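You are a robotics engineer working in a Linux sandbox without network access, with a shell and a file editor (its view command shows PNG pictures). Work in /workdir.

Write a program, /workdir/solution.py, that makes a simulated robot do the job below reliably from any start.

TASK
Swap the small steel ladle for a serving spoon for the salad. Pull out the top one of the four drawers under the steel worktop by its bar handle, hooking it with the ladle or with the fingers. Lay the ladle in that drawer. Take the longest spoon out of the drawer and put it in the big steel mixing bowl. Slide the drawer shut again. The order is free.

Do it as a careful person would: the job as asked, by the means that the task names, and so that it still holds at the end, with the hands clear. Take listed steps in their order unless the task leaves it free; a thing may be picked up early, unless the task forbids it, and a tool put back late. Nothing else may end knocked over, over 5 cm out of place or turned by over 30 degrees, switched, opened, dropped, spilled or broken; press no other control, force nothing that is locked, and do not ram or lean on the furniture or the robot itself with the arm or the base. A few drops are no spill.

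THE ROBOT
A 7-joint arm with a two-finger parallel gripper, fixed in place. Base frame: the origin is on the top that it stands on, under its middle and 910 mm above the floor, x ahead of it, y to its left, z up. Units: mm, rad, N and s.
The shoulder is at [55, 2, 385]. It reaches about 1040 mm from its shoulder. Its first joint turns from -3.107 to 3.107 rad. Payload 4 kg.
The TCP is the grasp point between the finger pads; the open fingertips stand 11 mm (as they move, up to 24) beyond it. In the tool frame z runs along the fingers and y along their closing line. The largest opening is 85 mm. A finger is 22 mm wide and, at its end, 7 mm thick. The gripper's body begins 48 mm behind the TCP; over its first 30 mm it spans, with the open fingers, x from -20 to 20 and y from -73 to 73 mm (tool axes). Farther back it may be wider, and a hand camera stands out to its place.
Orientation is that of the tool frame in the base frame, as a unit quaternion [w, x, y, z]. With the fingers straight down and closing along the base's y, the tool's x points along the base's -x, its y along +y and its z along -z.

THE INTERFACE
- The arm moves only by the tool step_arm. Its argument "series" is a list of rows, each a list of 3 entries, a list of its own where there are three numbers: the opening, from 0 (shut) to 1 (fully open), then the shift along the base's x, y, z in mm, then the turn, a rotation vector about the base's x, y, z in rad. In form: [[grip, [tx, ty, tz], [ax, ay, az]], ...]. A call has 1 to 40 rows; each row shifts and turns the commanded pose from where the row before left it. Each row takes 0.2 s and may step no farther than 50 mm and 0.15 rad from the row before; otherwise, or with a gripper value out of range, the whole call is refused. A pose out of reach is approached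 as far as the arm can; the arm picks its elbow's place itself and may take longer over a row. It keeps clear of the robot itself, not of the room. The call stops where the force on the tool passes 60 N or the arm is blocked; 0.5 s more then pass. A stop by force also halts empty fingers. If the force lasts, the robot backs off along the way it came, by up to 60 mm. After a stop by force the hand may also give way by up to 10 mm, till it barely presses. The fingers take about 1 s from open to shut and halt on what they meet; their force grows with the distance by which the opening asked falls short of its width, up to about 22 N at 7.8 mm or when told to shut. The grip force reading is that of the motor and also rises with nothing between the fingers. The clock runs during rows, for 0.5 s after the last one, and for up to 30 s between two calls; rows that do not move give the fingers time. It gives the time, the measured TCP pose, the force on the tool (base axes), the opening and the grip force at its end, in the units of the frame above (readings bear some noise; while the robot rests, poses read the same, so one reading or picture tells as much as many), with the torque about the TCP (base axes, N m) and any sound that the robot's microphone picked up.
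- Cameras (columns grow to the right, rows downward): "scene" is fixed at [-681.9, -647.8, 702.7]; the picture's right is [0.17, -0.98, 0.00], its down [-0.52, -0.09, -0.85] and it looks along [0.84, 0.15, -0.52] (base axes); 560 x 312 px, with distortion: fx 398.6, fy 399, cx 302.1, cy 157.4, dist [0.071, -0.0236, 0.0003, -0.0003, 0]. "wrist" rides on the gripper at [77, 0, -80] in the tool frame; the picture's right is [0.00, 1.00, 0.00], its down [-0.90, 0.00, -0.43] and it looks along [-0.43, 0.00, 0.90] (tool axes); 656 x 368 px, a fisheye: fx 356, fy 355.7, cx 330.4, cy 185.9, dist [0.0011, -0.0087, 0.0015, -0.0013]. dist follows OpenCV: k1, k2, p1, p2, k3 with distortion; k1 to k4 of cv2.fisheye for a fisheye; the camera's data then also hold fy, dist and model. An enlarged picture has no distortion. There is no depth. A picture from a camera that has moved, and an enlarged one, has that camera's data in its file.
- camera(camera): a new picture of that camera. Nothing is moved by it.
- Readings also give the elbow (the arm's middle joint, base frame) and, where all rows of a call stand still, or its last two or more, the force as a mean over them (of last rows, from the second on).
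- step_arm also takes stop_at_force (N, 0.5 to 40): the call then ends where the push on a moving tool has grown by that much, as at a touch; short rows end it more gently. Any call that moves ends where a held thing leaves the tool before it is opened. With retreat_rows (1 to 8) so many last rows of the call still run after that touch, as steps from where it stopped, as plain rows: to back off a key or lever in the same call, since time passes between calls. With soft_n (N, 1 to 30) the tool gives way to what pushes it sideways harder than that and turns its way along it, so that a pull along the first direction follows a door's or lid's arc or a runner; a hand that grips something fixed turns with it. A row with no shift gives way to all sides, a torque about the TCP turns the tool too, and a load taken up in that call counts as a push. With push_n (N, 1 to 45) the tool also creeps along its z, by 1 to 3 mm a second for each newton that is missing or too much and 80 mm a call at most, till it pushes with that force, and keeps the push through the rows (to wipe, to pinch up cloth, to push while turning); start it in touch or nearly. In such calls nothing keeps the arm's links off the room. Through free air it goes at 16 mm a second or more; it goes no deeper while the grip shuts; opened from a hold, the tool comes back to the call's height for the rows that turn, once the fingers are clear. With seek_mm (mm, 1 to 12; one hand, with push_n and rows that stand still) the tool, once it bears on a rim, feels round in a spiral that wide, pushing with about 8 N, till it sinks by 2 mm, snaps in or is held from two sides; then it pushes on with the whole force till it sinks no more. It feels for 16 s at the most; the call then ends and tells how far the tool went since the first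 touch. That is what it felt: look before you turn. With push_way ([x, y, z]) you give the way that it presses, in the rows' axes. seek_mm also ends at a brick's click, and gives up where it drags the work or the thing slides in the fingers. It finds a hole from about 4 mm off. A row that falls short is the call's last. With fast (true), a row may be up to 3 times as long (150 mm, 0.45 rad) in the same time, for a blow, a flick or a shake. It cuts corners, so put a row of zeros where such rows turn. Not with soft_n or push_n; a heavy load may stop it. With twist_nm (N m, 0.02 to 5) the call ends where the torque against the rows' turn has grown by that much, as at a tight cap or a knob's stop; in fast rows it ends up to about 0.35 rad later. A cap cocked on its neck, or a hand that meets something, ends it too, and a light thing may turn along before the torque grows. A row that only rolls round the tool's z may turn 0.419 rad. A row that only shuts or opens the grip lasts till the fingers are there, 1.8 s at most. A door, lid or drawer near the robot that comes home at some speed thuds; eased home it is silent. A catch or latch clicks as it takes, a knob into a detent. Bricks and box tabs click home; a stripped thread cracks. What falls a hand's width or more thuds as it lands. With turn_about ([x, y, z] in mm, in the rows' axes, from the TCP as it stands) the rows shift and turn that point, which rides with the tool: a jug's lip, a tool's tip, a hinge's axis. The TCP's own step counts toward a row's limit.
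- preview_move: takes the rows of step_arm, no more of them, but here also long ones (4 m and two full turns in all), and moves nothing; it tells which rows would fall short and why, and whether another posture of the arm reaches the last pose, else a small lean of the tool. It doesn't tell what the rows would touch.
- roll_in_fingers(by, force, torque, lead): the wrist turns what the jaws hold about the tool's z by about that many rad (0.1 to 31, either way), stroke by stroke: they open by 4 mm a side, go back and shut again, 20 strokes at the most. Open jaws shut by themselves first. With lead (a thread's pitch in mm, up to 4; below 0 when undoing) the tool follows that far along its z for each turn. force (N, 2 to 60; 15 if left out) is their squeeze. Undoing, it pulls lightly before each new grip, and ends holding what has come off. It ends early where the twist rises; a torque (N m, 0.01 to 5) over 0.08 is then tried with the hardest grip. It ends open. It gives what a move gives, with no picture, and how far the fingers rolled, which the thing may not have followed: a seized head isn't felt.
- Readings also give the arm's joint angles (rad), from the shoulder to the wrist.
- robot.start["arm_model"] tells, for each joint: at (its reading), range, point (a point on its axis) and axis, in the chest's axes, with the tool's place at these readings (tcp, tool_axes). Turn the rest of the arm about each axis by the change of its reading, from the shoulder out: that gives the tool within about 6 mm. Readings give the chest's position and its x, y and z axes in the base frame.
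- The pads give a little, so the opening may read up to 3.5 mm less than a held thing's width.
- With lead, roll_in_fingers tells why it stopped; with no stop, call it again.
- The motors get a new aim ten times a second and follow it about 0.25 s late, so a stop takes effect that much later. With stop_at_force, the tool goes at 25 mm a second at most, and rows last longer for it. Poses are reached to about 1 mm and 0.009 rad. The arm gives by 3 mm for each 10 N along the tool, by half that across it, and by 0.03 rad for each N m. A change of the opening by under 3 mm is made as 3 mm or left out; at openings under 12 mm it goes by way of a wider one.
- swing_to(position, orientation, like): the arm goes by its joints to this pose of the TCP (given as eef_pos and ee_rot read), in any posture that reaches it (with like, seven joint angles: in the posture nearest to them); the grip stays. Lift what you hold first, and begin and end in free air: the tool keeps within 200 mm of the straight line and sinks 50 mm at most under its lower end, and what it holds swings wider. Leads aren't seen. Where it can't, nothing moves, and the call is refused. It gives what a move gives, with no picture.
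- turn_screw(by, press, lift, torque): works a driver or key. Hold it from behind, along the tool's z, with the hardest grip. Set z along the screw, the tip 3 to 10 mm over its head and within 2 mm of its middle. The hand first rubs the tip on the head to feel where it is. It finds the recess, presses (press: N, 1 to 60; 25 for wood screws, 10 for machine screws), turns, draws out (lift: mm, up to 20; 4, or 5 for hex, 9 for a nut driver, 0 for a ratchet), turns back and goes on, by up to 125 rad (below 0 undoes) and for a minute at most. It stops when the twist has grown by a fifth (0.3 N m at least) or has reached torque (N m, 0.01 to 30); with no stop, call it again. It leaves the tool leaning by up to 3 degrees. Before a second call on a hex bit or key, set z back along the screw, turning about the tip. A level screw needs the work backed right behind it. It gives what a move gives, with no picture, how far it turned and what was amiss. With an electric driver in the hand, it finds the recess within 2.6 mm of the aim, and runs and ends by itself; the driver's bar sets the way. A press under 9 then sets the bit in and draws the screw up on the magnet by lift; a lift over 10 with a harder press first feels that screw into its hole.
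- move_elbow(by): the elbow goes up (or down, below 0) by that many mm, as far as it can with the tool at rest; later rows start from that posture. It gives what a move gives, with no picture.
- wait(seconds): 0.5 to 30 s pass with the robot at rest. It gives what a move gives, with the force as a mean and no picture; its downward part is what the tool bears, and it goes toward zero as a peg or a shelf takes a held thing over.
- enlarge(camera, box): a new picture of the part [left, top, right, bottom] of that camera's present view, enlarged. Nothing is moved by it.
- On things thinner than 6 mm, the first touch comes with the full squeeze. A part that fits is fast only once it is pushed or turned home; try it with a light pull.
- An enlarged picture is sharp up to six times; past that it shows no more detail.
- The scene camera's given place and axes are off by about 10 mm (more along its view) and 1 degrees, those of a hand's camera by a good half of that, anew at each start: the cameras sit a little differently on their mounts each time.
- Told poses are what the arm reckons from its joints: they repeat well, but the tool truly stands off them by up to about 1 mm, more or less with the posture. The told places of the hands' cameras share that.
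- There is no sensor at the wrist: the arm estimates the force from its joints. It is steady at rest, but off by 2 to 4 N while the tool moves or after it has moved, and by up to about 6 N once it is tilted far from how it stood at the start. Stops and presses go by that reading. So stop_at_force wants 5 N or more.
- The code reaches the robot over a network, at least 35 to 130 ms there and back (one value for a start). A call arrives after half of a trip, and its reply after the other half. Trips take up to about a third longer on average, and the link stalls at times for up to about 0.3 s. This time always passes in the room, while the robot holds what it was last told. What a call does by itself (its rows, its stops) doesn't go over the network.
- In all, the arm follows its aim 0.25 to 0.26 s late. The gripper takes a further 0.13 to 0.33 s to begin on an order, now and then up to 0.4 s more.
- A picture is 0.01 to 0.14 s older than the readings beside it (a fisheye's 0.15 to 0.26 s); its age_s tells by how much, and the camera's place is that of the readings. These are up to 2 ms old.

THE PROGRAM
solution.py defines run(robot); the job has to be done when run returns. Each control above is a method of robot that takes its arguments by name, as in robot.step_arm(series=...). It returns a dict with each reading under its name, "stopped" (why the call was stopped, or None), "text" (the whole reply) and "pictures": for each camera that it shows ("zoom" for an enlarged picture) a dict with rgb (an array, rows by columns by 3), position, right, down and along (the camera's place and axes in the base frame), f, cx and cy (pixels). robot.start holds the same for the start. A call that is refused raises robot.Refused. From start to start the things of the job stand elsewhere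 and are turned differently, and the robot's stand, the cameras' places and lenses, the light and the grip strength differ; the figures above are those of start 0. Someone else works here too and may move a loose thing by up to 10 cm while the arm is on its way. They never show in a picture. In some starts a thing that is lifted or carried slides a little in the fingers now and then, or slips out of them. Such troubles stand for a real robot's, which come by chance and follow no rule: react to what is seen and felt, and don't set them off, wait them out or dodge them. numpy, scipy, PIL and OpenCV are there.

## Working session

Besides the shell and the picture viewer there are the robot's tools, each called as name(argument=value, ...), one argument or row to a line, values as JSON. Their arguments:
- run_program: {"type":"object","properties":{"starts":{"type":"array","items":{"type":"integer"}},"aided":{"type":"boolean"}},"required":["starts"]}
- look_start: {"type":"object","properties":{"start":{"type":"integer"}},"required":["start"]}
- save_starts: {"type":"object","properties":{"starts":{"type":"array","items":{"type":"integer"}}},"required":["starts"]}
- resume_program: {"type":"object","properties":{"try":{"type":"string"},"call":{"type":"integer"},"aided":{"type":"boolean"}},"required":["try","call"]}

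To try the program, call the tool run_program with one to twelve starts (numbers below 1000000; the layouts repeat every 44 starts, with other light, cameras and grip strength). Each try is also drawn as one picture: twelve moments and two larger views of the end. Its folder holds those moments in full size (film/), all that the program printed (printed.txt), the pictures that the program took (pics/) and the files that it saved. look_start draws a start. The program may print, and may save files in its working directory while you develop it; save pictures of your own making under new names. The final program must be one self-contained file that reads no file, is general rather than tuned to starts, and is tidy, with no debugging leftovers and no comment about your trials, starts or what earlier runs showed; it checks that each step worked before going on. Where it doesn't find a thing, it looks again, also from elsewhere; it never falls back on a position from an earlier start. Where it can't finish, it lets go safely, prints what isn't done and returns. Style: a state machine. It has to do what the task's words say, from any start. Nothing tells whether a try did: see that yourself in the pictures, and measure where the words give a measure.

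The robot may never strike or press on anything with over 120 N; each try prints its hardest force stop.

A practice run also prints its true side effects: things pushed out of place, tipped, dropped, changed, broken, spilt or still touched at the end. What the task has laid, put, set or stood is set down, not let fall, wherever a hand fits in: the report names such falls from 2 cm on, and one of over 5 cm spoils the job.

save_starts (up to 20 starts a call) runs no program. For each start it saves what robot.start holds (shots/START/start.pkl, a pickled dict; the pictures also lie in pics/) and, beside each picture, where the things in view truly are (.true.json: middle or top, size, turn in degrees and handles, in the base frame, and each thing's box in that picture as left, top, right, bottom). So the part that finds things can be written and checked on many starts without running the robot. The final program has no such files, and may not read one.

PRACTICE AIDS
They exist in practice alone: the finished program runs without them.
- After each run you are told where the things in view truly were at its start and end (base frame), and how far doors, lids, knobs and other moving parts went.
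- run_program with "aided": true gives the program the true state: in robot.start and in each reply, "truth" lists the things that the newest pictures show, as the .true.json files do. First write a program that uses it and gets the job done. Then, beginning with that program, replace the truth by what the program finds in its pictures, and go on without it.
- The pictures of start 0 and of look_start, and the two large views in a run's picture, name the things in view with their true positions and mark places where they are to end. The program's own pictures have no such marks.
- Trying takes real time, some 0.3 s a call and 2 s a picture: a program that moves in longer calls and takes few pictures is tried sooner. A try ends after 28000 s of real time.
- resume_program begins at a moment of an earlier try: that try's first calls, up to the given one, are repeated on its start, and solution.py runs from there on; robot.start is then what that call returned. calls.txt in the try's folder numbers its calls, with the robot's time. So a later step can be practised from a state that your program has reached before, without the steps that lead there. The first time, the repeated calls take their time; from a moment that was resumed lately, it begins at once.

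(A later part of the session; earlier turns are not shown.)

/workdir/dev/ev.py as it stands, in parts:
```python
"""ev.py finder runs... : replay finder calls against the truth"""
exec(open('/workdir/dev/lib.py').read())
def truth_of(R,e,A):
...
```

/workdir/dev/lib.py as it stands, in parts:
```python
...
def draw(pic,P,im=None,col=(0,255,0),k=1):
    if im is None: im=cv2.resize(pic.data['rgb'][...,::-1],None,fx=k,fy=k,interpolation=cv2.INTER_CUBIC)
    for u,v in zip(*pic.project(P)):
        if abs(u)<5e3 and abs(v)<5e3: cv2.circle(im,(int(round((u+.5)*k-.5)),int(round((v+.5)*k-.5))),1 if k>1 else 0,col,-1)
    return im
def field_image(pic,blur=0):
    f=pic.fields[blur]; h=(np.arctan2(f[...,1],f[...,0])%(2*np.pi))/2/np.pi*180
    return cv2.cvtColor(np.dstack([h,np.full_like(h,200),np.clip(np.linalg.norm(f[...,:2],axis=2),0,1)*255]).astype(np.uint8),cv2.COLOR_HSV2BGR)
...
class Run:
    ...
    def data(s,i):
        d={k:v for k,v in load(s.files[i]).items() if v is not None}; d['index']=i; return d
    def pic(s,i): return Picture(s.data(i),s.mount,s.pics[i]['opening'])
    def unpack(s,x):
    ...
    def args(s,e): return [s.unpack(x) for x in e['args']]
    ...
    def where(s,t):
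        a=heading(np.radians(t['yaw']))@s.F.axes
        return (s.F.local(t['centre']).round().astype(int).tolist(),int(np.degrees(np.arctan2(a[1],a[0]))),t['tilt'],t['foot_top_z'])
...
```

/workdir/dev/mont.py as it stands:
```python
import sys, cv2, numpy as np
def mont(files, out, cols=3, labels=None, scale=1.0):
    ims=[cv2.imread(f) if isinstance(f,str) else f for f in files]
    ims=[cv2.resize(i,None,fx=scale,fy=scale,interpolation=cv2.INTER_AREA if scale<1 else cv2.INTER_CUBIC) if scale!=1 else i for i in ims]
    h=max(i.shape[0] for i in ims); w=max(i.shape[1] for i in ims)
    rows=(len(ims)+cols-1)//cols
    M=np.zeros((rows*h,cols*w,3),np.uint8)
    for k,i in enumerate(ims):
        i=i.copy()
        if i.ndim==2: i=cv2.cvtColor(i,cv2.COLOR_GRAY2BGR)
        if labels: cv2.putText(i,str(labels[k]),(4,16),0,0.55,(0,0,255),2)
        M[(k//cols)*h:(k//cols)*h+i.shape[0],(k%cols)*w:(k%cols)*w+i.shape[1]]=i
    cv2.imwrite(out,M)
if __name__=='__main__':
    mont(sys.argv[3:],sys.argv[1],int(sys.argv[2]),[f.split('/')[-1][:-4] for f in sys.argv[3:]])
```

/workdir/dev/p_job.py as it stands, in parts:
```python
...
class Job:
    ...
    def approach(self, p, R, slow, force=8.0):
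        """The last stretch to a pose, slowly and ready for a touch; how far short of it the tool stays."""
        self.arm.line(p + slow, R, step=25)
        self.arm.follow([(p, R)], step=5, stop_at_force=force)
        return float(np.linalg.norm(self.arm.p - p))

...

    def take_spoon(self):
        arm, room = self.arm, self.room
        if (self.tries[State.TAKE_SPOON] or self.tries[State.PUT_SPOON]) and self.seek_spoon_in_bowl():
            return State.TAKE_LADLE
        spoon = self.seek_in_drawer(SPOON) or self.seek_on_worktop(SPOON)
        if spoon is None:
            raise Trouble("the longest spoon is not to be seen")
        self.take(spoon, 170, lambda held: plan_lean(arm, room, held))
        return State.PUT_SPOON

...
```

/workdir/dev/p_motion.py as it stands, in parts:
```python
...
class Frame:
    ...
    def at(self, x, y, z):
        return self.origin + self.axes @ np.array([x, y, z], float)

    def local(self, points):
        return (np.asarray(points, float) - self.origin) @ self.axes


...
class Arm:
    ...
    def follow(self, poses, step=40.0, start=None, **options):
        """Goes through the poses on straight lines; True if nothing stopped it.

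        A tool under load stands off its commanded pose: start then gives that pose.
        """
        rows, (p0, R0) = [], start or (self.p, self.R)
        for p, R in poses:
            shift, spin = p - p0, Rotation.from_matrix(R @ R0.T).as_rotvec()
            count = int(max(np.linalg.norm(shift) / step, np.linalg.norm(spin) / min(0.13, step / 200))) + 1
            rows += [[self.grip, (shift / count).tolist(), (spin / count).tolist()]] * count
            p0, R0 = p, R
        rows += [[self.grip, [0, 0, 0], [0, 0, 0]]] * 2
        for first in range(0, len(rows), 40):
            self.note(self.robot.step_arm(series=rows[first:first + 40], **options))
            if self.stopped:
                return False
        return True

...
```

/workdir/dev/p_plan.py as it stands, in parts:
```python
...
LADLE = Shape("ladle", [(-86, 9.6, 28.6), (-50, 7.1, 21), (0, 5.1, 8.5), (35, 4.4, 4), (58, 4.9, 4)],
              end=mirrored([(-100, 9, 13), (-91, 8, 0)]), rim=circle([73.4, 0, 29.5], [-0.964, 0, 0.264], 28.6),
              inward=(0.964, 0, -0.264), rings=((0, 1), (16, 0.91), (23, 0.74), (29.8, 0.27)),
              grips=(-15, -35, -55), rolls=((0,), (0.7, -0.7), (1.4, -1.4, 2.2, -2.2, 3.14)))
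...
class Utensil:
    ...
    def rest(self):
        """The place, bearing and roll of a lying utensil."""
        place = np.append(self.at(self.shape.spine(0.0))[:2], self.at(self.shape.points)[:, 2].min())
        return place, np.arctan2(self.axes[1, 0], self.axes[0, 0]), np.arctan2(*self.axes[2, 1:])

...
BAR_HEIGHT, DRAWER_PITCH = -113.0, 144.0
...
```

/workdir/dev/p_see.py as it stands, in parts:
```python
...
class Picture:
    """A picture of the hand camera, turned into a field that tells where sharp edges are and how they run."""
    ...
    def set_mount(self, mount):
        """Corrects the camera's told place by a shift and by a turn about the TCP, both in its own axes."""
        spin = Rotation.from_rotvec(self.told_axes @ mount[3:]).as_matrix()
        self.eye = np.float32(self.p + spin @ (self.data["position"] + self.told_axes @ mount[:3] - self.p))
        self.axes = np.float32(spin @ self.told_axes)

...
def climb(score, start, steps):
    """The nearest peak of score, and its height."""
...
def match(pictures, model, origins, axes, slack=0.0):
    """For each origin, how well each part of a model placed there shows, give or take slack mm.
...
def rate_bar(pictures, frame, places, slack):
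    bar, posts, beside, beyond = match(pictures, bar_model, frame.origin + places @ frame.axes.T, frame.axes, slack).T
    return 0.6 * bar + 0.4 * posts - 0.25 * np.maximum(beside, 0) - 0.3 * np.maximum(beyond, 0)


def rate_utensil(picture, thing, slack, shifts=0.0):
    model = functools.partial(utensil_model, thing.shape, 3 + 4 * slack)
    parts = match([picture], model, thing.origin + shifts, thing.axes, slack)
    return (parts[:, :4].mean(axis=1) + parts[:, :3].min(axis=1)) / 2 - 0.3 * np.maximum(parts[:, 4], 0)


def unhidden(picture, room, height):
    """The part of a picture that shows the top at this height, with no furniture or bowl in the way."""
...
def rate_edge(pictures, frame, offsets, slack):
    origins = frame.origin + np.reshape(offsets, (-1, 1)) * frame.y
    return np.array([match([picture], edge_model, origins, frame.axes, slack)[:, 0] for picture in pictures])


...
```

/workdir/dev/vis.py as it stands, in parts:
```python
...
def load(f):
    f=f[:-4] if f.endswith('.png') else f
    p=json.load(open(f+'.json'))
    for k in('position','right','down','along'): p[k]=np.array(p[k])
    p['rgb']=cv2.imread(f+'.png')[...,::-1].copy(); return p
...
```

run_program(
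  starts=[91,93,94,96,98,99,100,101,102,103,104,105],
  aided=true,
)

```text
start 91: the program ran to its end; ended at 259 s after 124 calls; force stops 0; side effects: none; picture: runs/021_start91/film.png
truly, at the start (base frame, mm): top drawer middle [650.0, 77.0, -131.0], slid to 0.0 (shut 0.0, open 475.0); sauce ladle middle [749.0, -15.0, 30.0], turned -62.0 degrees; steel mixing bowl middle [520.0, -10.0, 63.0], turned 0.0 degrees; toaster oven door middle [301.0, 287.0, 143.0], turned to -0.0 degrees (shut 0.0, open 88.0)
truly, at the end (base frame, mm): top drawer middle [650.0, 77.0, -131.0], slid to 0.0 (shut 0.0, open 475.0); serving spoon middle [521.0, 55.0, 86.0], turned -89.0 degrees; steel mixing bowl middle [520.0, -10.0, 63.0], turned 0.0 degrees; toaster oven temperature dial middle [522.0, 273.0, 192.0], turned to 0.0 degrees (shut 0.0, open 270.0); toaster oven timer dial middle [522.0, 273.0, 94.0], turned to 0.0 degrees (shut 0.0, open 270.0)
truly, parts that move: top drawer slides from 0 (shut) to 475 (open) mm: 0 at the start, 0 to 402.6 on the way, 0 at the end; toaster oven door turns from 0 (shut) to 88 (open) degrees: -0 at the start, -0 to -0 on the way, -0 at the end; toaster oven temperature dial turns from 0 (shut) to 270 (open) degrees: 0 at the start, 0 to 0 on the way, 0 at the end; toaster oven timer dial turns from 0 (shut) to 270 (open) degrees: 0 at the start, 0 to 0 on the way, 0 at the end; second drawer slides from 0 (shut) to 475 (open) mm: 0 at the start, 0 to 0 on the way, 0 at the end; third drawer slides from 0 (shut) to 475 (open) mm: 0 at the start, 0 to 0 on the way, 0 at the end
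Done.

start 93: the program ran to its end; ended at 357 s after 176 calls; force stops 0; side effects: none; picture: runs/021_start93/film.png
truly, at the start (base frame, mm): top drawer middle [700.0, 127.0, -131.0], slid to 0.0 (shut 0.0, open 475.0); sauce ladle middle [788.0, -6.0, 30.0], turned 108.0 degrees; steel mixing bowl middle [425.0, 31.0, 63.0], turned -157.0 degrees
truly, at the end (base frame, mm): top drawer middle [700.0, 127.0, -131.0], slid to 0.0 (shut 0.0, open 475.0); steel mixing bowl middle [425.0, 31.0, 63.0], turned -157.0 degrees; toaster oven door middle [351.0, 337.0, 143.0], turned to -0.0 degrees (shut 0.0, open 88.0); toaster oven temperature dial middle [572.0, 323.0, 192.0], turned to 0.0 degrees (shut 0.0, open 270.0)
truly, parts that move: top drawer slides from 0 (shut) to 475 (open) mm: 0 at the start, 0 to 419 on the way, 0 at the end; toaster oven temperature dial turns from 0 (shut) to 270 (open) degrees: 0 at the start, 0 to 0 on the way, 0 at the end; toaster oven door turns from 0 (shut) to 88 (open) degrees: -0 at the start, -0 to -0 on the way, -0 at the end; toaster oven timer dial turns from 0 (shut) to 270 (open) degrees: 0 at the start, 0 to 0 on the way, 0 at the end; second drawer slides from 0 (shut) to 475 (open) mm: 0 at the start, 0 to 0 on the way, 0 at the end; third drawer slides from 0 (shut) to 475 (open) mm: 0 at the start, 0 to 0 on the way, 0 at the end
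TAKE_SPOON: no grasp of the spoon is in reach
TAKE_SPOON: no grasp of the spoon is in reach
TAKE_SPOON: no grasp of the spoon is in reach
TAKE_SPOON: no grasp of the spoon is in reach
TAKE_SPOON: no grasp of the spoon is in reach
TAKE_LADLE: the ladle is not between the fingers
Not done: the longest spoon is not in the bowl.

start 94: the program ran to its end; ended at 284 s after 130 calls; force stops 0; side effects: none; picture: runs/021_start94/film.png
truly, at the start (base frame, mm): top drawer middle [650.0, 127.0, -131.0], slid to 0.0 (shut 0.0, open 475.0); sauce ladle middle [875.0, 4.0, 30.0], turned 133.0 degrees; steel mixing bowl middle [366.0, 112.0, 63.0], turned -41.0 degrees
truly, at the end (base frame, mm): top drawer middle [650.0, 127.0, -131.0], slid to 0.0 (shut 0.0, open 475.0); serving spoon middle [326.0, 160.0, 85.0], turned -48.0 degrees; steel mixing bowl middle [366.0, 112.0, 63.0], turned -41.0 degrees; toaster oven temperature dial middle [522.0, 323.0, 192.0], turned to 0.0 degrees (shut 0.0, open 270.0); toaster oven door middle [301.0, 337.0, 143.0], turned to -0.0 degrees (shut 0.0, open 88.0)
truly, parts that move: top drawer slides from 0 (shut) to 475 (open) mm: 0 at the start, 0 to 451.4 on the way, 0 at the end; toaster oven temperature dial turns from 0 (shut) to 270 (open) degrees: 0 at the start, 0 to 0 on the way, 0 at the end; toaster oven door turns from 0 (shut) to 88 (open) degrees: -0 at the start, -0 to -0 on the way, -0 at the end; toaster oven timer dial turns from 0 (shut) to 270 (open) degrees: 0 at the start, 0 to 0 on the way, 0 at the end; second drawer slides from 0 (shut) to 475 (open) mm: 0 at the start, 0 to 0 on the way, 0 at the end; third drawer slides from 0 (shut) to 475 (open) mm: 0 at the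 start, 0 to 0 on the way, 0 at the end; induction hob heat dial turns from 210 (shut) to 0 (open) degrees: 210 at the start, 210 to 210 on the way, 210 at the end
? put_spoon find_bowl 10 none
Done.

start 96: the program ran to its end; ended at 360 s after 172 calls; force stops 0; side effects: none; picture: runs/021_start96/film.png
truly, at the start (base frame, mm): top drawer middle [700.0, 127.0, -131.0], slid to 0.0 (shut 0.0, open 475.0); sauce ladle middle [914.0, 32.0, 30.0], turned -81.0 degrees; steel mixing bowl middle [441.0, 18.0, 63.0], turned -101.0 degrees
truly, at the end (base frame, mm): top drawer middle [700.0, 127.0, -131.0], slid to 0.0 (shut 0.0, open 475.0); sauce ladle middle [914.0, 32.0, 30.0], turned -81.0 degrees; serving spoon middle [424.0, 71.0, 83.0], turned -59.0 degrees; steel mixing bowl middle [441.0, 18.0, 63.0], turned -101.0 degrees; toaster oven temperature dial middle [572.0, 323.0, 192.0], turned to 0.0 degrees (shut 0.0, open 270.0); toaster oven door middle [351.0, 337.0, 143.0], turned to -0.0 degrees (shut 0.0, open 88.0)
truly, parts that move: top drawer slides from 0 (shut) to 475 (open) mm: 0 at the start, 0 to 414.8 on the way, 0 at the end; toaster oven temperature dial turns from 0 (shut) to 270 (open) degrees: 0 at the start, 0 to 0 on the way, 0 at the end; toaster oven door turns from 0 (shut) to 88 (open) degrees: -0 at the start, -0 to -0 on the way, -0 at the end; toaster oven timer dial turns from 0 (shut) to 270 (open) degrees: 0 at the start, 0 to 0 on the way, 0 at the end; second drawer slides from 0 (shut) to 475 (open) mm: 0 at the start, 0 to 0 on the way, 0 at the end; third drawer slides from 0 (shut) to 475 (open) mm: 0 at the start, 0 to 0 on the way, 0 at the end; induction hob heat dial turns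 from 210 (shut) to 0 (open) degrees: 210 at the start, 210 to 210 on the way, 210 at the end
? take_ladle find_lying 15 none
TAKE_LADLE: the ladle is no longer where it was
? take_ladle find_lying 18 none
TAKE_LADLE: the ladle is no longer where it was
? take_ladle find_lying 21 none
TAKE_LADLE: the ladle is no longer where it was
? take_ladle find_lying 24 none
TAKE_LADLE: the ladle is no longer where it was
? take_ladle find_lying 27 none
TAKE_LADLE: the ladle is no longer where it was
Not done: the ladle is not in the drawer.

start 98: the program ran to its end; ended at 290 s after 128 calls; force stops 0; side effects: none; picture: runs/021_start98/film.png
truly, at the start (base frame, mm): top drawer middle [650.0, -127.0, -131.0], slid to 0.0 (shut 0.0, open 475.0); sauce ladle middle [347.0, 36.0, 30.0], turned 21.0 degrees; steel mixing bowl middle [780.0, -40.0, 63.0], turned 180.0 degrees
truly, at the end (base frame, mm): top drawer middle [650.0, -127.0, -131.0], slid to 0.0 (shut 0.0, open 475.0); serving spoon middle [808.0, -93.0, 84.0], turned 121.0 degrees; steel mixing bowl middle [780.0, -40.0, 63.0], turned 180.0 degrees; toaster oven temperature dial middle [778.0, -323.0, 192.0], turned to 0.0 degrees (shut 0.0, open 270.0); toaster oven timer dial middle [778.0, -323.0, 94.0], turned to 0.0 degrees (shut 0.0, open 270.0)
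truly, parts that move: top drawer slides from 0 (shut) to 475 (open) mm: 0 at the start, 0 to 450.2 on the way, 0 at the end; toaster oven temperature dial turns from 0 (shut) to 270 (open) degrees: 0 at the start, 0 to 0 on the way, 0 at the end; toaster oven timer dial turns from 0 (shut) to 270 (open) degrees: 0 at the start, 0 to 0 on the way, 0 at the end; toaster oven door turns from 0 (shut) to 88 (open) degrees: -0 at the start, -0 to -0 on the way, -0 at the end; second drawer slides from 0 (shut) to 475 (open) mm: 0 at the start, 0 to 0 on the way, 0 at the end; third drawer slides from 0 (shut) to 475 (open) mm: 0 at the start, 0 to 0 on the way, 0 at the end
? survey find_edge 0 10
? put_spoon find_bowl 10 none
Done.

start 99: the program ran to its end; ended at 308 s after 142 calls; force stops 0; side effects: none; picture: runs/021_start99/film.png
truly, at the start (base frame, mm): top drawer middle [650.0, -127.0, -131.0], slid to 0.0 (shut 0.0, open 475.0); sauce ladle middle [581.0, -28.0, 30.0], turned 128.0 degrees; steel mixing bowl middle [885.0, -25.0, 63.0], turned -90.0 degrees; honey bread middle [388.0, -299.0, 27.0]; large plate middle [392.0, -299.0, 23.0], turned 180.0 degrees; foil sheet middle [390.0, -303.0, 18.0], its own corners [[448.0, -241.0, 19.0], [328.0, -243.0, 18.0], [330.0, -361.0, 19.0], [453.0, -363.0, 20.0]], 100% lying open; toaster oven temperature dial middle [778.0, -323.0, 192.0], turned to 0.0 degrees (shut 0.0, open 270.0); chopping board middle [406.0, -297.0, 6.0], turned 180.0 degrees; toaster oven timer dial middle [778.0, -323.0, 94.0], turned to 0.0 degrees (shut 0.0, open 270.0); tongs middle [700.0, -301.0, 15.0], turned -89.0 degrees
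truly, at the end (base frame, mm): top drawer middle [650.0, -127.0, -131.0], slid to 0.0 (shut 0.0, open 475.0); serving spoon middle [941.0, -6.0, 84.0], turned -161.0 degrees; steel mixing bowl middle [885.0, -26.0, 63.0], turned -90.0 degrees; toaster oven temperature dial middle [778.0, -323.0, 192.0], turned to 0.0 degrees (shut 0.0, open 270.0); toaster oven timer dial middle [778.0, -323.0, 94.0], turned to 0.0 degrees (shut 0.0, open 270.0); toaster oven door middle [999.0, -337.0, 143.0], turned to -0.0 degrees (shut 0.0, open 88.0)
truly, parts that move: top drawer slides from 0 (shut) to 475 (open) mm: 0 at the start, 0 to 454.3 on the way, 0 at the end; toaster oven temperature dial turns from 0 (shut) to 270 (open) degrees: 0 at the start, 0 to 0 on the way, 0 at the end; toaster oven timer dial turns from 0 (shut) to 270 (open) degrees: 0 at the start, 0 to 0 on the way, 0 at the end; toaster oven door turns from 0 (shut) to 88 (open) degrees: -0 at the start, -0 to -0 on the way, -0 at the end; second drawer slides from 0 (shut) to 475 (open) mm: 0 at the start, 0 to 0 on the way, 0 at the end; third drawer slides from 0 (shut) to 475 (open) mm: 0 at the start, 0 to 0 on the way, 0 at the end; induction hob heat dial turns from 210 (shut) to 0 (open) degrees: 210 at the start, 210 to 210 on the way, 210 at the end
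? survey find_edge 0 22
TAKE_LADLE: the ladle is not between the fingers
Done.

start 100: the program ran to its end; ended at 311 s after 147 calls; force stops 0; side effects: none; picture: runs/021_start100/film.png
truly, at the start (base frame, mm): top drawer middle [550.0, -127.0, -131.0], slid to 0.0 (shut 0.0, open 475.0); sauce ladle middle [454.0, -46.0, 30.0], turned -118.0 degrees; steel mixing bowl middle [832.0, -25.0, 63.0], turned -86.0 degrees
truly, at the end (base frame, mm): top drawer middle [550.0, -127.0, -131.0], slid to 0.0 (shut 0.0, open 475.0); serving spoon middle [874.0, -75.0, 86.0], turned 131.0 degrees; steel mixing bowl middle [832.0, -25.0, 63.0], turned -86.0 degrees; toaster oven temperature dial middle [678.0, -323.0, 192.0], turned to 0.0 degrees (shut 0.0, open 270.0); toaster oven door middle [899.0, -337.0, 143.0], turned to -0.0 degrees (shut 0.0, open 88.0); toaster oven timer dial middle [678.0, -323.0, 94.0], turned to 0.0 degrees (shut 0.0, open 270.0)
truly, parts that move: top drawer slides from 0 (shut) to 475 (open) mm: 0 at the start, 0 to 468.8 on the way, 0 at the end; toaster oven temperature dial turns from 0 (shut) to 270 (open) degrees: 0 at the start, 0 to 0 on the way, 0 at the end; toaster oven timer dial turns from 0 (shut) to 270 (open) degrees: 0 at the start, 0 to 0 on the way, 0 at the end; toaster oven door turns from 0 (shut) to 88 (open) degrees: -0 at the start, -0 to -0 on the way, -0 at the end; second drawer slides from 0 (shut) to 475 (open) mm: 0 at the start, 0 to 0 on the way, 0 at the end; third drawer slides from 0 (shut) to 475 (open) mm: 0 at the start, 0 to 0 on the way, 0 at the end
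? find_things fit_edge 2 13
? find_things find_lying 4 10
? unlatch find_pull 5 8
? draw_out find_pull 7 7
TAKE_LADLE: the ladle is not between the fingers
? shut_drawer find_pull 21 9
Done.

start 101: the program ran to its end; ended at 270 s after 123 calls; force stops 0; side effects: none; picture: runs/021_start101/film.png
truly, at the start (base frame, mm): top drawer middle [650.0, 127.0, -131.0], slid to 0.0 (shut 0.0, open 475.0); sauce ladle middle [857.0, -19.0, 30.0], turned 25.0 degrees; steel mixing bowl middle [520.0, 40.0, 63.0], turned 0.0 degrees; toaster oven temperature dial middle [522.0, 323.0, 192.0], turned to 0.0 degrees (shut 0.0, open 270.0); toaster oven timer dial middle [522.0, 323.0, 94.0], turned to 0.0 degrees (shut 0.0, open 270.0); toaster oven door middle [301.0, 337.0, 143.0], turned to -0.0 degrees (shut 0.0, open 88.0); tongs middle [600.0, 301.0, 15.0], turned 91.0 degrees
truly, at the end (base frame, mm): top drawer middle [650.0, 127.0, -131.0], slid to -0.0 (shut 0.0, open 475.0); serving spoon middle [510.0, 103.0, 86.0], turned -79.0 degrees; steel mixing bowl middle [520.0, 40.0, 63.0], turned 0.0 degrees; toaster oven temperature dial middle [522.0, 323.0, 192.0], turned to 0.0 degrees (shut 0.0, open 270.0)
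truly, parts that move: top drawer slides from 0 (shut) to 475 (open) mm: 0 at the start, 0 to 454.8 on the way, -0 at the end; toaster oven temperature dial turns from 0 (shut) to 270 (open) degrees: 0 at the start, 0 to 0 on the way, 0 at the end; toaster oven timer dial turns from 0 (shut) to 270 (open) degrees: 0 at the start, 0 to 0 on the way, 0 at the end; toaster oven door turns from 0 (shut) to 88 (open) degrees: -0 at the start, -0 to -0 on the way, -0 at the end; second drawer slides from 0 (shut) to 475 (open) mm: 0 at the start, 0 to 0 on the way, 0 at the end; third drawer slides from 0 (shut) to 475 (open) mm: 0 at the start, 0 to 0 on the way, 0 at the end
Done.

start 102: the program ran to its end; ended at 692 s after 255 calls; force stops 0; side effects: none; picture: runs/021_start102/film.png
truly, at the start (base frame, mm): top drawer middle [550.0, -127.0, -131.0], slid to 0.0 (shut 0.0, open 475.0); sauce ladle middle [389.0, -85.0, 30.0], turned -27.0 degrees; steel mixing bowl middle [680.0, -40.0, 63.0], turned 180.0 degrees
truly, at the end (base frame, mm): top drawer middle [550.0, -127.0, -131.0], slid to 0.0 (shut 0.0, open 475.0); serving spoon middle [775.0, -137.0, 86.0], turned 92.0 degrees; steel mixing bowl middle [775.0, -72.0, 63.0], turned -180.0 degrees; toaster oven temperature dial middle [678.0, -323.0, 192.0], turned to 0.0 degrees (shut 0.0, open 270.0); toaster oven timer dial middle [678.0, -323.0, 94.0], turned to 0.0 degrees (shut 0.0, open 270.0); toaster oven door middle [899.0, -337.0, 143.0], turned to -0.0 degrees (shut 0.0, open 88.0)
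truly, parts that move: top drawer slides from 0 (shut) to 475 (open) mm: 0 at the start, 0 to 467.9 on the way, 0 at the end; toaster oven temperature dial turns from 0 (shut) to 270 (open) degrees: 0 at the start, 0 to 0 on the way, 0 at the end; toaster oven timer dial turns from 0 (shut) to 270 (open) degrees: 0 at the start, 0 to 0 on the way, 0 at the end; toaster oven door turns from 0 (shut) to 88 (open) degrees: -0 at the start, -0 to -0 on the way, -0 at the end; second drawer slides from 0 (shut) to 475 (open) mm: 0 at the start, 0 to 0 on the way, 0 at the end; third drawer slides from 0 (shut) to 475 (open) mm: 0 at the start, 0 to 0 on the way, 0 at the end
LAY_LADLE: the ladle is not between the fingers
? take_ladle find_lying 20 999
TAKE_LADLE: the arm fell short of its aim (out of reach)
? take_ladle find_lying 24 999
TAKE_LADLE: the arm fell short of its aim (out of reach)
TAKE_LADLE: the arm fell short of its aim (out of reach)
? take_ladle find_lying 31 999
TAKE_LADLE: the arm fell short of its aim (out of reach)
? take_ladle find_lying 36 999
TAKE_LADLE: the arm fell short of its aim (out of reach)
Not done: the ladle is not in the drawer.

start 103: the program ran to its end; ended at 270 s after 122 calls; force stops 0; side effects: none; picture: runs/021_start103/film.png
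truly, at the start (base frame, mm): top drawer middle [550.0, -127.0, -131.0], slid to 0.0 (shut 0.0, open 475.0); sauce ladle middle [520.0, -28.0, 30.0], turned 111.0 degrees; steel mixing bowl middle [804.0, -100.0, 63.0], turned 87.0 degrees; toaster oven temperature dial middle [678.0, -323.0, 192.0], turned to 0.0 degrees (shut 0.0, open 270.0); toaster oven timer dial middle [678.0, -323.0, 94.0], turned to 0.0 degrees (shut 0.0, open 270.0); tongs middle [600.0, -301.0, 15.0], turned -89.0 degrees; honey bread middle [288.0, -299.0, 27.0]; large plate middle [292.0, -299.0, 23.0], turned 180.0 degrees; foil sheet middle [290.0, -303.0, 18.0], its own corners [[348.0, -241.0, 19.0], [228.0, -243.0, 18.0], [230.0, -361.0, 19.0], [353.0, -363.0, 20.0]], 100% lying open; chopping board middle [306.0, -297.0, 6.0], turned 180.0 degrees
truly, at the end (base frame, mm): top drawer middle [550.0, -127.0, -131.0], slid to 0.0 (shut 0.0, open 475.0); serving spoon middle [836.0, -154.0, 85.0], turned 121.0 degrees; steel mixing bowl middle [804.0, -100.0, 63.0], turned 87.0 degrees; toaster oven temperature dial middle [678.0, -323.0, 192.0], turned to 0.0 degrees (shut 0.0, open 270.0); toaster oven door middle [899.0, -337.0, 143.0], turned to -0.0 degrees (shut 0.0, open 88.0); toaster oven timer dial middle [678.0, -323.0, 94.0], turned to 0.0 degrees (shut 0.0, open 270.0)
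truly, parts that move: top drawer slides from 0 (shut) to 475 (open) mm: 0 at the start, 0 to 465.4 on the way, 0 at the end; toaster oven temperature dial turns from 0 (shut) to 270 (open) degrees: 0 at the start, 0 to 0 on the way, 0 at the end; toaster oven timer dial turns from 0 (shut) to 270 (open) degrees: 0 at the start, 0 to 0 on the way, 0 at the end; toaster oven door turns from 0 (shut) to 88 (open) degrees: -0 at the start, -0 to -0 on the way, -0 at the end; second drawer slides from 0 (shut) to 475 (open) mm: 0 at the start, 0 to 0 on the way, 0 at the end; third drawer slides from 0 (shut) to 475 (open) mm: 0 at the start, 0 to 0 on the way, 0 at the end; induction hob heat dial turns from 210 (shut) to 0 (open) degrees: 210 at the start, 210 to 210 on the way, 210 at the end
? find_things fit_edge 2 5
Done.

start 104: the program ran to its end; ended at 418 s after 171 calls; force stops 0; side effects: none; picture: runs/021_start104/film.png
truly, at the start (base frame, mm): top drawer middle [514.0, -334.0, -131.0], slid to 0.0 (shut 0.0, open 475.0); sauce ladle middle [575.0, -616.0, 30.0], turned 173.0 degrees; steel mixing bowl middle [286.0, -138.0, 63.0], turned -105.0 degrees
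truly, at the end (base frame, mm): top drawer middle [514.0, -334.0, -131.0], slid to 0.0 (shut 0.0, open 475.0); serving spoon middle [301.0, -74.0, 86.0], turned -101.0 degrees; steel mixing bowl middle [286.0, -138.0, 63.0], turned -105.0 degrees; toaster oven door middle [416.0, 61.0, 143.0], turned to -0.0 degrees (shut 0.0, open 88.0); toaster oven temperature dial middle [562.0, -105.0, 192.0], turned to 0.0 degrees (shut 0.0, open 270.0)
truly, parts that move: top drawer slides from 0 (shut) to 475 (open) mm: 0 at the start, 0 to 432.4 on the way, 0 at the end; toaster oven temperature dial turns from 0 (shut) to 270 (open) degrees: 0 at the start, 0 to 0 on the way, 0 at the end; toaster oven door turns from 0 (shut) to 88 (open) degrees: -0 at the start, -0 to -0 on the way, -0 at the end; toaster oven timer dial turns from 0 (shut) to 270 (open) degrees: 0 at the start, 0 to 0 on the way, 0 at the end; second drawer slides from 0 (shut) to 475 (open) mm: 0 at the start, 0 to 0 on the way, 0 at the end; third drawer slides from 0 (shut) to 475 (open) mm: 0 at the start, 0 to 0 on the way, 0 at the end; induction hob heat dial turns from 210 (shut) to 0 (open) degrees: 210 at the start, 210 to 210 on the way, 210 at the end
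LAY_LADLE: the ladle is not between the fingers
Done.

start 105: the program ran to its end; ended at 274 s after 124 calls; force stops 0; side effects: none; picture: runs/021_start105/film.png
truly, at the start (base frame, mm): top drawer middle [370.0, 479.0, -131.0], slid to 0.0 (shut 0.0, open 475.0); sauce ladle middle [588.0, 493.0, 30.0], turned 173.0 degrees; steel mixing bowl middle [228.0, 289.0, 63.0], turned -135.0 degrees
truly, at the end (base frame, mm): top drawer middle [370.0, 479.0, -131.0], slid to 0.0 (shut 0.0, open 475.0); serving spoon middle [164.0, 314.0, 87.0], turned -19.0 degrees; steel mixing bowl middle [228.0, 289.0, 63.0], turned -135.0 degrees; toaster oven temperature dial middle [141.0, 526.0, 192.0], turned to 0.0 degrees (shut 0.0, open 270.0); toaster oven door middle [-25.0, 381.0, 143.0], turned to -0.0 degrees (shut 0.0, open 88.0); toaster oven timer dial middle [141.0, 526.0, 94.0], turned to 0.0 degrees (shut 0.0, open 270.0)
truly, parts that move: top drawer slides from 0 (shut) to 475 (open) mm: 0 at the start, 0 to 467.8 on the way, 0 at the end; toaster oven temperature dial turns from 0 (shut) to 270 (open) degrees: 0 at the start, 0 to 0 on the way, 0 at the end; toaster oven door turns from 0 (shut) to 88 (open) degrees: -0 at the start, -0 to -0 on the way, -0 at the end; toaster oven timer dial turns from 0 (shut) to 270 (open) degrees: 0 at the start, 0 to 0 on the way, 0 at the end; second drawer slides from 0 (shut) to 475 (open) mm: 0 at the start, 0 to 0 on the way, 0 at the end; third drawer slides from 0 (shut) to 475 (open) mm: 0 at the start, 0 to 0 on the way, 0 at the end
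? survey find_edge 0 11
Done.
```

```bash
cd /workdir; cat > dev/sp.py <<'E'
"""sp.py run state [from to]: compact call log"""
import sys,re,glob
d=sorted(glob.glob(f'/workdir/runs/*{sys.argv[1]}'))[-1]; L=[l for l in open(d+'/spy.txt') if sys.argv[2] in l.split()[1]]
a,b=(int(x) for x in (sys.argv[3:5] or (0,9999)))
for l in L:
    if not a<=int(l.split()[0])<=b or ' wait ' in l: continue
    l=re.sub(r"'mean force: \[[^\]]*\]',? ?",'',l); l=l.replace('step_arm ','').replace("'",'').replace('.0,',',').replace('.0]',']').replace(', ',',').replace(': ','=').replace('stop_at_force','saf')
    l=re.sub(r'the force on the tool changed.*got','touch',l); l=re.sub(r'\{camera=wrist.*\} ','',l)
    if len(sys.argv)<6: l=re.sub(r' q\[[^\]]*\]','',l)
    p=l.split(' ',2); print(p[0],p[2].strip()[:230].replace(' []',''))
E
for r in 93 99 100; do echo == $r; n=$(grep -n "left the tool\|take_ladle.*o0\.[0-7]" runs/021_start$r/spy.txt | head -1 | cut -d: -f1); python dev/sp.py 021_start$r take_ladle $((n-5)) $((n+1)); done; for r in 102 104; do echo == $r; n=$(grep -n "lay_ladle.*o0\.[0-7]" runs/021_start$r/spy.txt | head -1 | cut -d: -f1); python dev/sp.py 021_start$r _ladle $((n-7)) $((n+1)); done
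```

```text
== 93
120 enlarge pic 31
121 {n=3,d=[3,-7,0],g=1.0} -> t249.3 [786.8,-10.8,155.3] F[1.1,2.8,0.6] o84.7
122 {n=1,d=[0,0,0],g=0.42} -> t251.1 [786.9,-10.8,155.4] F[1,2.9,0.7] o35.7
123 {n=5,d=[2,-4,-70],g=0.42} -> t252.6 [789.1,-15,85.6] F[0.4,2.4,-0.7] o35.7
124 {saf=8,n=14,d=[1,-4,-60],g=0.42} -> t256.0 [789.9,-18.6,26.1] F[0.6,0.2,-1.5] o35.7
125 {n=1,d=[0,0,0],g=0.0} -> t257.4 [789.9,-18.7,26.1] F[0.8,0.3,-1.4] o0.0
126 {n=7,d=[-0,-0,35],g=0.0} -> t259.3 [789.7,-19,60.9] F[1.3,1.2,-0.5] o0.0
== 99
90 enlarge pic 18
91 {n=4,d=[-1,3,-1],g=1.0} -> t203.1 [587.3,-40.3,155.4] F[0.5,0.2,0.8] o85.1
92 {n=1,d=[0,0,0],g=0.42} -> t204.7 [587.3,-40.3,155.3] F[0.5,0.2,0.9] o36.3
93 {n=5,d=[0,-0,-70],g=0.42} -> t206.3 [588.3,-40.7,84.9] F[-1,-0.8,2.2] o36.3
94 {saf=8,n=14,d=[-1,0,-60],g=0.42} -> t209.8 [586.6,-40.8,24.6] F[-0.4,0,1.5] o36.3
95 {n=1,d=[0,0,0],g=0.0} -> t211.2 [586.6,-40.7,24.7] F[-0.4,0,1.5] o0.0
96 {n=7,d=[1,0,36],g=0.0} -> t213.2 [587.7,-41.3,60.9] F[-1.3,1,0.4] o0.0
== 100
95 enlarge pic 18
96 {n=4,d=[-4,-3,-1],g=1.0} -> t209.5 [465.1,-25.8,155.6] F[1,1.2,-0.2] o84.8
97 {n=1,d=[0,0,0],g=0.42} -> t211.0 [465.1,-25.8,155.5] F[0.9,1.2,-0.4] o36.0
98 {n=5,d=[-2,-4,-70],g=0.42} -> t212.6 [462.2,-29.8,85.4] F[1.4,2.3,0.2] o36.0
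99 {saf=8,n=14,d=[-1,-4,-60],g=0.42} -> t216.0 [460.9,-33.5,26] F[-0.4,-0.3,0.6] o36.0
100 {n=1,d=[0,0,0],g=0.0} -> t217.3 [460.9,-33.5,25.9] F[-0.3,-0.4,0.7] o0.0
101 {n=7,d=[-0,-0,35],g=0.0} -> t219.3 [461,-33.4,61.1] F[0.2,0.9,-3.6] o0.0
== 102
97 {n=1,d=[0,0,0],g=0.42} -> t222.3 [393.8,-83.7,155.2] F[0.1,-0.2,0.2] o35.6
98 {n=5,d=[-10,3,-70],g=0.42} -> t223.9 [384.1,-80.7,85.7] F[-0.3,-1.1,1.7] o35.6
99 {saf=8,n=15,d=[-7,4,-59],g=0.42} -> t227.5 [376.4,-77.1,26.1] F[-0.4,-0.1,1] o35.6
100 {n=1,d=[0,0,0],g=0.0} -> t228.9 [376.4,-77.1,26.1] F[-0.4,-0.3,1.1] o14.8
101 {n=7,d=[0,0,35],g=0.0} -> t230.8 [376.5,-76.5,61.2] F[-0.5,1.1,-2.1] o14.8
102 {n=5,d=[0,-0,49],g=0.0} -> t232.4 [376.7,-76.7,109.4] F[0.1,0.1,-2.4] o14.8
103 {n=11,d=[113,263,21],g=0.0} -> t235.5 [489.3,185.9,130.3] F[-0.8,-1.1,-1.1] o14.8
104 {n=11,d=[0,0,-219],g=0.0} -> t238.0 [489.7,185.6,-85.3] F[-0.3,-1,-0.1] o0.0 [stopped in row 9=the held thing left the tool; the commanded pose is now the measured one]
105 {n=6,d=[12,-1,89],g=0.0} -> t239.8 [501.8,185.5,3.7] F[0.4,0.3,-1.2] o0.0
== 104
89 {n=1,d=[0,0,0],g=0.42} -> t197.9 [521.9,-610.9,141.2] F[1,0.1,-0.9] o36.7
90 {n=5,d=[33,-4,-62],g=0.42} -> t199.5 [555.3,-615.5,80] F[2.2,0.5,1.2] o36.7
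91 {saf=8,n=15,d=[28,-3,-53],g=0.42} -> t203.1 [582.3,-617.8,26.3] F[0,1,-1.1] o36.7
92 {n=1,d=[0,0,0],g=0.0} -> t204.4 [582.2,-617.8,26.2] F[-0.2,1.2,-0.3] o14.8
93 {n=7,d=[1,-1,35],g=0.0} -> t206.4 [582.5,-618.8,62] F[-0.3,2.5,-3.2] o14.8
94 {n=5,d=[0,0,48],g=0.0} -> t208.0 [583.3,-618.6,109.6] F[0.9,1.4,-2.1] o14.8
95 {n=14,d=[-367,-163,20],g=0.0} -> t211.8 [216.1,-781.5,130.1] F[0.5,0.7,-1.3] o14.8
96 {n=11,d=[0,-0,-219],g=0.0} -> t213.9 [215.7,-781.4,-24.2] F[-1,0.4,-0.7] o0.0 [stopped in row 7=the held thing left the tool; the commanded pose is now the measured one]
97 {n=6,d=[-30,29,80],g=0.0} -> t215.7 [185.2,-752.1,55.5] F[0.4,1.3,-1] o0.0
```

```bash
cd /workdir; ls -d runs/021* | xargs -n1 basename > dev/R12; cat > /tmp/a.py <<'E'
exec(open('/workdir/dev/lib.py').read())
for r in open('dev/R12').read().split():
    R=Run(r); last=None; out=[]
    for i,p in enumerate(R.pics):
        t=p['T'].get('sauce ladle')
        if t:
            w=R.where(t); w=(*w[0],w[1],w[2])
            if last is None or np.abs(np.subtract(w,last)).max()>2: out.append(f"{i}{p['state'][:2]}{w}".replace(' ',''))
            last=w
    sp=next(p['T']['serving spoon'] for p in R.pics if p['state']=='take_spoon' and 'serving spoon' in p['T']); pull=[p for p in R.pics if p['state']=='take_spoon'][0]['T']['top drawer']['now']; w=R.where(sp)
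    print(R.start,'L',R.start%44,'spoon',w[0][0],round(w[0][1]+pull),w[1],w[2],'pull',round(pull),'|',*out)
E
python /tmp/a.py; grep -h "take_ladle step_arm {'n': 1, 'd': \[0, 0, 0\], 'g': 0.0}" runs/021*/spy.txt | grep -o " o[0-9.]*" | tr -d '\n'; echo;  grep -h "take_spoon step_arm {'n': 1, 'd': \[0, 0, 0\], 'g': 0.0}" runs/021*/spy.txt | grep -o " o[0-9.]*" | tr -d '\n'
```

```text
100 L 12 spoon 160 221 90 0 pull 469 | 0su(96,164,30,62,0) 19ta(108,121,25,54,56) 23la(31,-65,-125,7,56) 25sh(31,408,-125,7,56)
101 L 13 spoon 122 221 90 0 pull 455 | 0su(207,99,30,25,0) 19la(70,-67,-120,-15,0) 21sh(75,413,-123,-14,40)
102 L 14 spoon -17 418 -162 0 pull 468 | 0su(161,203,30,153,0) 20ta(66,-47,-124,-180,35) 56sh(66,425,-124,-180,35)
103 L 15 spoon 128 212 90 0 pull 465 | 0su(30,146,30,-69,0) 19la(55,-66,-120,-15,0) 21sh(61,423,-123,-13,40)
104 L 16 spoon 46 297 89 0 pull 432 | 0su(242,89,30,-142,0) 19ta(152,-292,-123,-171,40) 31la(37,-234,-125,-114,56) 33sh(37,207,-125,-114,56)
105 L 17 spoon 47 293 89 0 pull 468 | 0su(165,101,30,127,0) 19la(-42,-319,-120,14,0) 21sh(-48,173,-123,16,40)
91 L 3 spoon -63 263 172 0 pull 403 | 0su(99,153,30,-62,0) 19la(-1,-195,-120,0,0) 21sh(-1,233,-123,1,40)
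93 L 5 spoon -14 463 18 3 pull 419 | 0su(88,112,30,108,0) 32ta(173,154,26,90,35) 36la(-26,-291,-124,5,35) 38sh(-26,133,-124,5,35)
94 L 6 spoon 102 221 90 0 pull 451 | 0su(225,122,30,133,0) 20la(72,-63,-120,-164,5) 22sh(67,414,-124,-166,35)
96 L 8 spoon 133 221 90 0 pull 415 | 0su(214,150,30,-81,0)
98 L 10 spoon 125 129 -20 0 pull 450 | 0su(303,82,30,-159,0) 20la(93,-269,-120,-180,0) 22sh(94,183,-120,-180,0)
99 L 11 spoon 206 218 -78 0 pull 454 | 0su(69,146,30,-52,0) 19ta(13,173,27,-59,40) 23la(92,-281,-129,12,94) 25sh(93,175,-129,12,94)
 o0.0 o3.6 o14.8 o14.8 o14.4 o14.8 o3.9 o14.5 o14.8 o0.0 o3.7 o14.8 o15.0 o0.0 o3.7
 o9.2 o9.6 o9.2 o9.6 o9.8 o9.7 o9.7 o9.5 o2.3 o13.3 o13.3
```

```bash
cd /workdir; python dev/sp.py 021_start102 take_ladle 118 140 q | cut -c1-200; cat > /tmp/a.py <<'E'
exec(open('/workdir/dev/lib.py').read())
R=Run('021_start96'); e=R.finds[15]; R.mount=e['mount']; A=R.args(e); print(e['notes']); ims=[]
p=A[1][0]; ims.append(draw(p,A[4].at(LADLE.points))); ims.append(field_image(unhidden(p,A[2],0)))
print(match([p],functools.partial(utensil_model,LADLE,7),A[4].origin,A[4].axes,1.).round(2))
R=Run('021_start102'); e=R.finds[20]; R.mount=e['mount']; A=R.args(e); print(e['notes'],A[3],len(A[1]))
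th=R.unpack(e['got']); print(R.F.local(th.origin)); ims.append(draw(A[1][0],th.at(LADLE.points),col=(0,0,255)))
cv2.imwrite('/workdir/dev/m.png',np.hstack(ims))
E
python /tmp/a.py
```

```text
119 enlarge pic 23
120 {n=14,d=[376,-2,-0],g=1.0} -> t271.1 [721.7,-9.1,400.3] F[0,-1.9,-0.1] o85.2 q[0.17,0.83,0.16,0.66,0.17,1.54,-1.18]
122 enlarge pic 24
123 {n=9,d=[-84,108,-104],g=1.0} -> t292.1 [636.8,99.3,296] F[0.1,-1.3,0.7] o85.2 q[0.48,0.67,0.08,1.4,0.56,1.04,-1]
125 enlarge pic 25
126 {n=11,d=[-263,-14,6],g=1.0} -> t296.2 [374.3,84.7,301.9] F[1.2,-0.4,-0.9] o85.2 q[0.66,0.15,-0.04,2.21,0.64,0.86,-1.11]
128 enlarge pic 26
129 {n=22,d=[-219,-131,78],g=1.0} -> t320.4 [165.1,-39.9,376.2] F[0.2,0.1,-0.6] o85.2 q[0.15,-0.3,-0.05,2.25,0.2,1.43,-2.45] ["out of reach,approached as far as the arm can=row 20 (row 20=the arm woul
130 swing_to {position=[155.44,-46.44,379.88],orientation=[-0.14,-0.4,0.9,-0.06],like=[0.15,-0.32,0,2.25,0.2,1.46,-2.51]} REFUSED it found no way there; nothing moved
131 {n=3,d=[-10,-7,4],g=1.0} -> t321.3 [165.1,-39.8,376] F[0.3,0.2,-0.4] o85.2 q[0.15,-0.3,-0.05,2.25,0.2,1.43,-2.45] ["out of reach,approached as far as the arm can=row 1 (row 1=the arm would meet th
132 {n=3,d=[-10,-7,4],g=1.0} -> t322.1 [165.1,-39.8,376] F[0.2,0.2,-0.6] o85.2 q[0.15,-0.3,-0.05,2.25,0.2,1.43,-2.45] ["out of reach,approached as far as the arm can=row 1 (row 1=the arm would meet th
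133 {n=1,d=[0,0,0],g=1.0} -> t322.8 [165.1,-39.8,376] F[0.2,0,-0.4] o85.2 q[0.15,-0.3,-0.05,2.25,0.2,1.43,-2.45]
134 {n=17,d=[270,394,-166],g=1.0} -> t326.9 [435.3,354.9,209] F[-0.3,-0.5,0.1] o85.2 q[0.71,0.86,-0.35,1.29,0.49,1.31,-2.6]
136 enlarge pic 27
137 {n=8,d=[213,-2,1],g=1.0} -> t330.4 [648,351.8,209.6] F[0.1,-0.8,-0.3] o85.2 q[0.63,1.28,-0.29,0.33,0.56,1.68,-1.98]
139 enlarge pic 28
140 {n=17,d=[-255,-385,90],g=1.0} -> t336.6 [392.8,-33.3,299.9] F[-0.7,2,0.7] o85.2 q[-0.02,0.25,-0.24,2.01,0.43,1.02,-2.1]
[[22, 0.38, 0.37]]
[[ 0.82  0.79  0.01  0.04 -0.25]]
[[37, 0.49, 0.41]] 0.0 2
[-42.00365917 385.58961488  12.23488776]
```

View /workdir/dev/m.png

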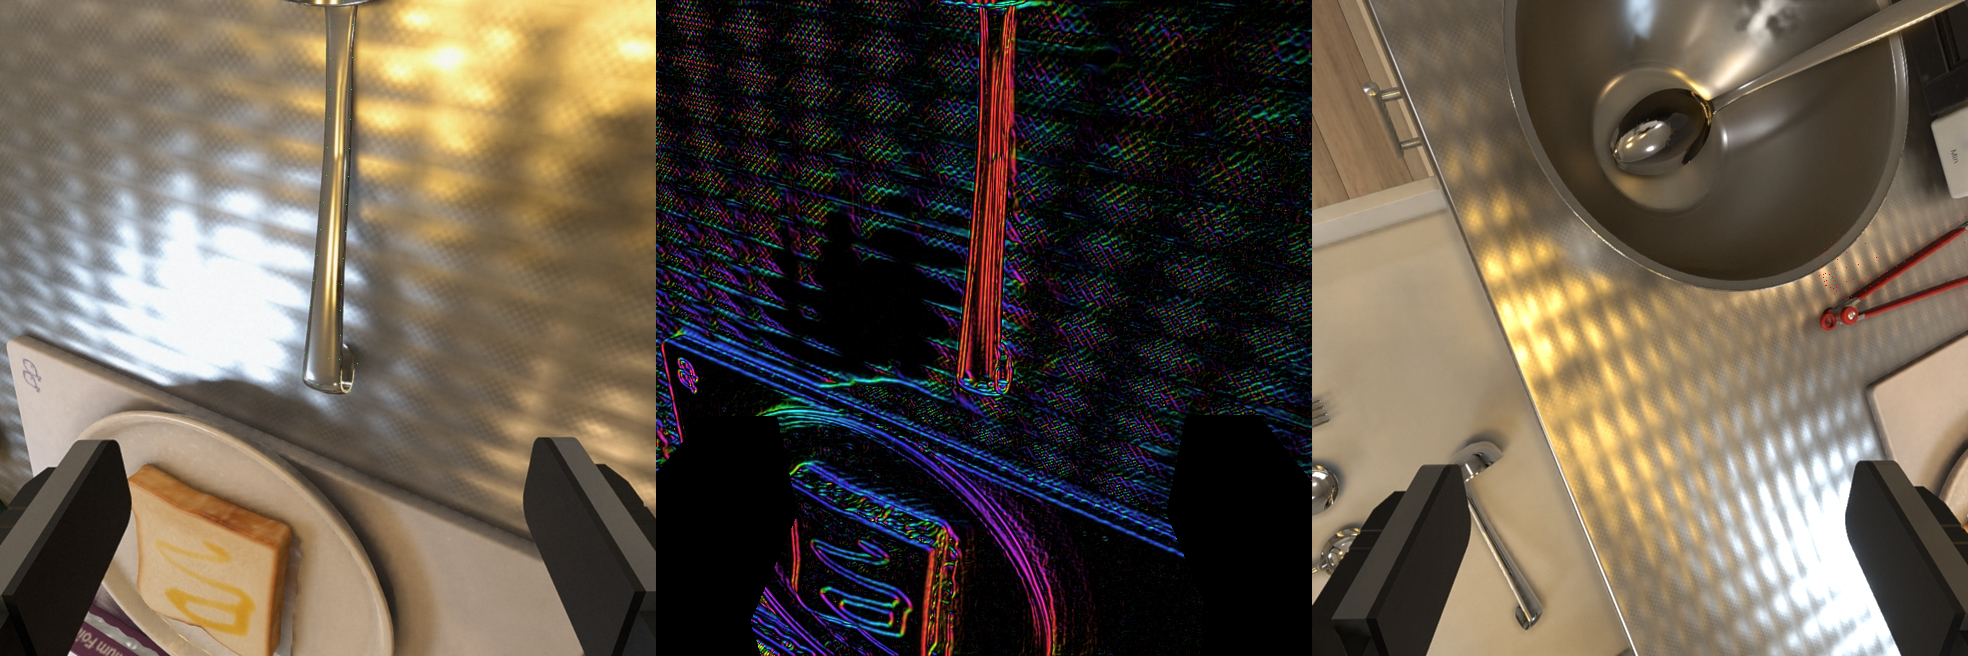

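```bash
cd /workdir; cat >> dev/lib.py <<'E'
def true_mount(R):
    """mount that best fits the truly placed things"""
    f=R.dir+'/mount.npy'
    if os.path.exists(f): return np.load(f)
    obs=[]; seen=set()
    for e in R.finds:
        if 'T' not in e: continue
        T=e['T']; ids=lambda a:[a[1]] if a[0]=='pic' else [x[1] for x in a[1]]
        if e['name']=='find_pull':
            c=np.array([[0,-T['top drawer']['now'],BAR_HEIGHT]]); obs+=[(R.pic(i),lambda p,s,c=c:rate_bar([p],R.F,c,s)[0]) for i in ids(e['args'][0])[:1]]
        if e['name']=='find_bowl' and e['state']!='put_spoon':
            c=np.array(T['steel mixing bowl']['centre'])*[1,1,0]; obs+=[(R.pic(i),lambda p,s,c=c:match([p],bowl_model,c,np.eye(3),s)[0]@[.5,.3,.2]) for i in ids(e['args'][0])[-1:]]
        if e['name']=='find_lying' and e['true'][0]=='thing' and len(obs)<14:
            th=R.unpack(e['true'])
            if abs(th.rest()[2])<.1: obs+=[(R.pic(i),lambda p,s,th=th:rate_utensil(p,th,s)[0]) for i in ids(e['args'][1])]
        if e['name']=='find_edge': obs+=[(R.pic(i),lambda p,s:.5*rate_edge([p],R.F,0.,s)[0,0]) for i in ids(e['args'][0])]
    fp=Picture(R.data(0),R.mount,None); obs.append((fp,lambda p,s:2*match([p],finger_model,p.p,p.R,s/6)[0,0]))
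    def score(m,s):
        for p,_ in obs: p.set_mount(m)
        return np.mean([f(p,s) for p,f in obs])
    m=R.finds[3]['mount']
    for s in(4,2,1,1): m,q=climb(lambda m:score(m,s),m,s*np.array([.4,.4,.7,.003,.003,.003]))
    np.save(f,m); return m
E
cat > /tmp/a.py <<'E'
exec(open('/workdir/dev/lib.py').read())
np.set_printoptions(suppress=True,linewidth=200)
for r in sys.argv[1:]:
    R=Run(r); m=true_mount(R); k=np.array([1,1,1,1e3,1e3,1e3]); e=R.finds
    print(R.start,(m*k).round(1),'err',((R.mount-m)*k).round(1),'roll2',round((e[3]['mount'][5]-m[5])*1e3,1),np.round(e[0]['notes'],2),flush=True)
E
(timeout 570 python /tmp/a.py $(head -6 dev/R12) > /tmp/b.txt &) ; timeout 570 python /tmp/a.py $(tail -6 dev/R12); sleep 8; cat /tmp/b.txt
```

```text
91 [-1.3 -1.3 -7.7 -2.8 -0.4 -6. ] err [ 0.  -0.   0.2 -1.6  2.2  0.5] roll2 -0.6 [0.3]
93 [ 2.6  5.5 -1.4  8.2 -2.   0.2] err [ 0.   0.2 -0.3 -4.   5.6  0.6] roll2 -3.6 [0.31]
94 [ 7.6  2.5 -6.3  4.6 -1.9 -3.3] err [-0.   0.1 -0.1 -2.1  2.3 -0. ] roll2 -1.9 [0.35]
96 [ 1.4  1.3  7.2 -5.6  1.6  4.1] err [ 0.1 -0.1  0.1 -1.3  0.6  1.6] roll2 -2.4 [0.33]
98 [ 1.3  1.2 -0.5  5.1 -4.4  2.4] err [-0.1  0.1 -0.1 -1.5  0.8 -2.8] roll2 6.7 [0.37]
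99 [ 4.1  0.1  2.9 -3.  15.3  2.2] err [ 0.3  0.2 -0.2 -4.6  4.1 10.7] roll2 -0.2 [0.45]
100 [ -1.3  -3.5   4.1   1.8 -16.5  -9.9] err [-0.3  0.1 -0.  -2.9  3.  -8. ] roll2 -27.8 [0.37]
101 [-4.5 -1.9  8.3  4.1 -2.  -3.1] err [-0.   0.1  0.1 -4.8  2.4 -1.9] roll2 -0.5 [0.28]
102 [-2.8 -4.8  2.1  0.3  4.3  6.1] err [ 0.2  0.  -0.1 -1.1  1.   4.8] roll2 5.0 [0.37]
103 [-3.   7.5 -2.7 -4.4  4.5 -5.2] err [ 0.2 -0.  -0.1 -0.4  1.2  6.7] roll2 8.9 [0.38]
104 [ -6.    6.   -9.6 -12.3  -4.2  -1.7] err [ 0.  -0.3  0.3  0.1  5.4  0.3] roll2 -4.0 [0.33]
105 [  1.8   3.2 -12.8   3.5  13.9  -7.4] err [ 0.3  0.   0.1 -4.2  1.2 13.6] roll2 -3.4 [0.31]
```

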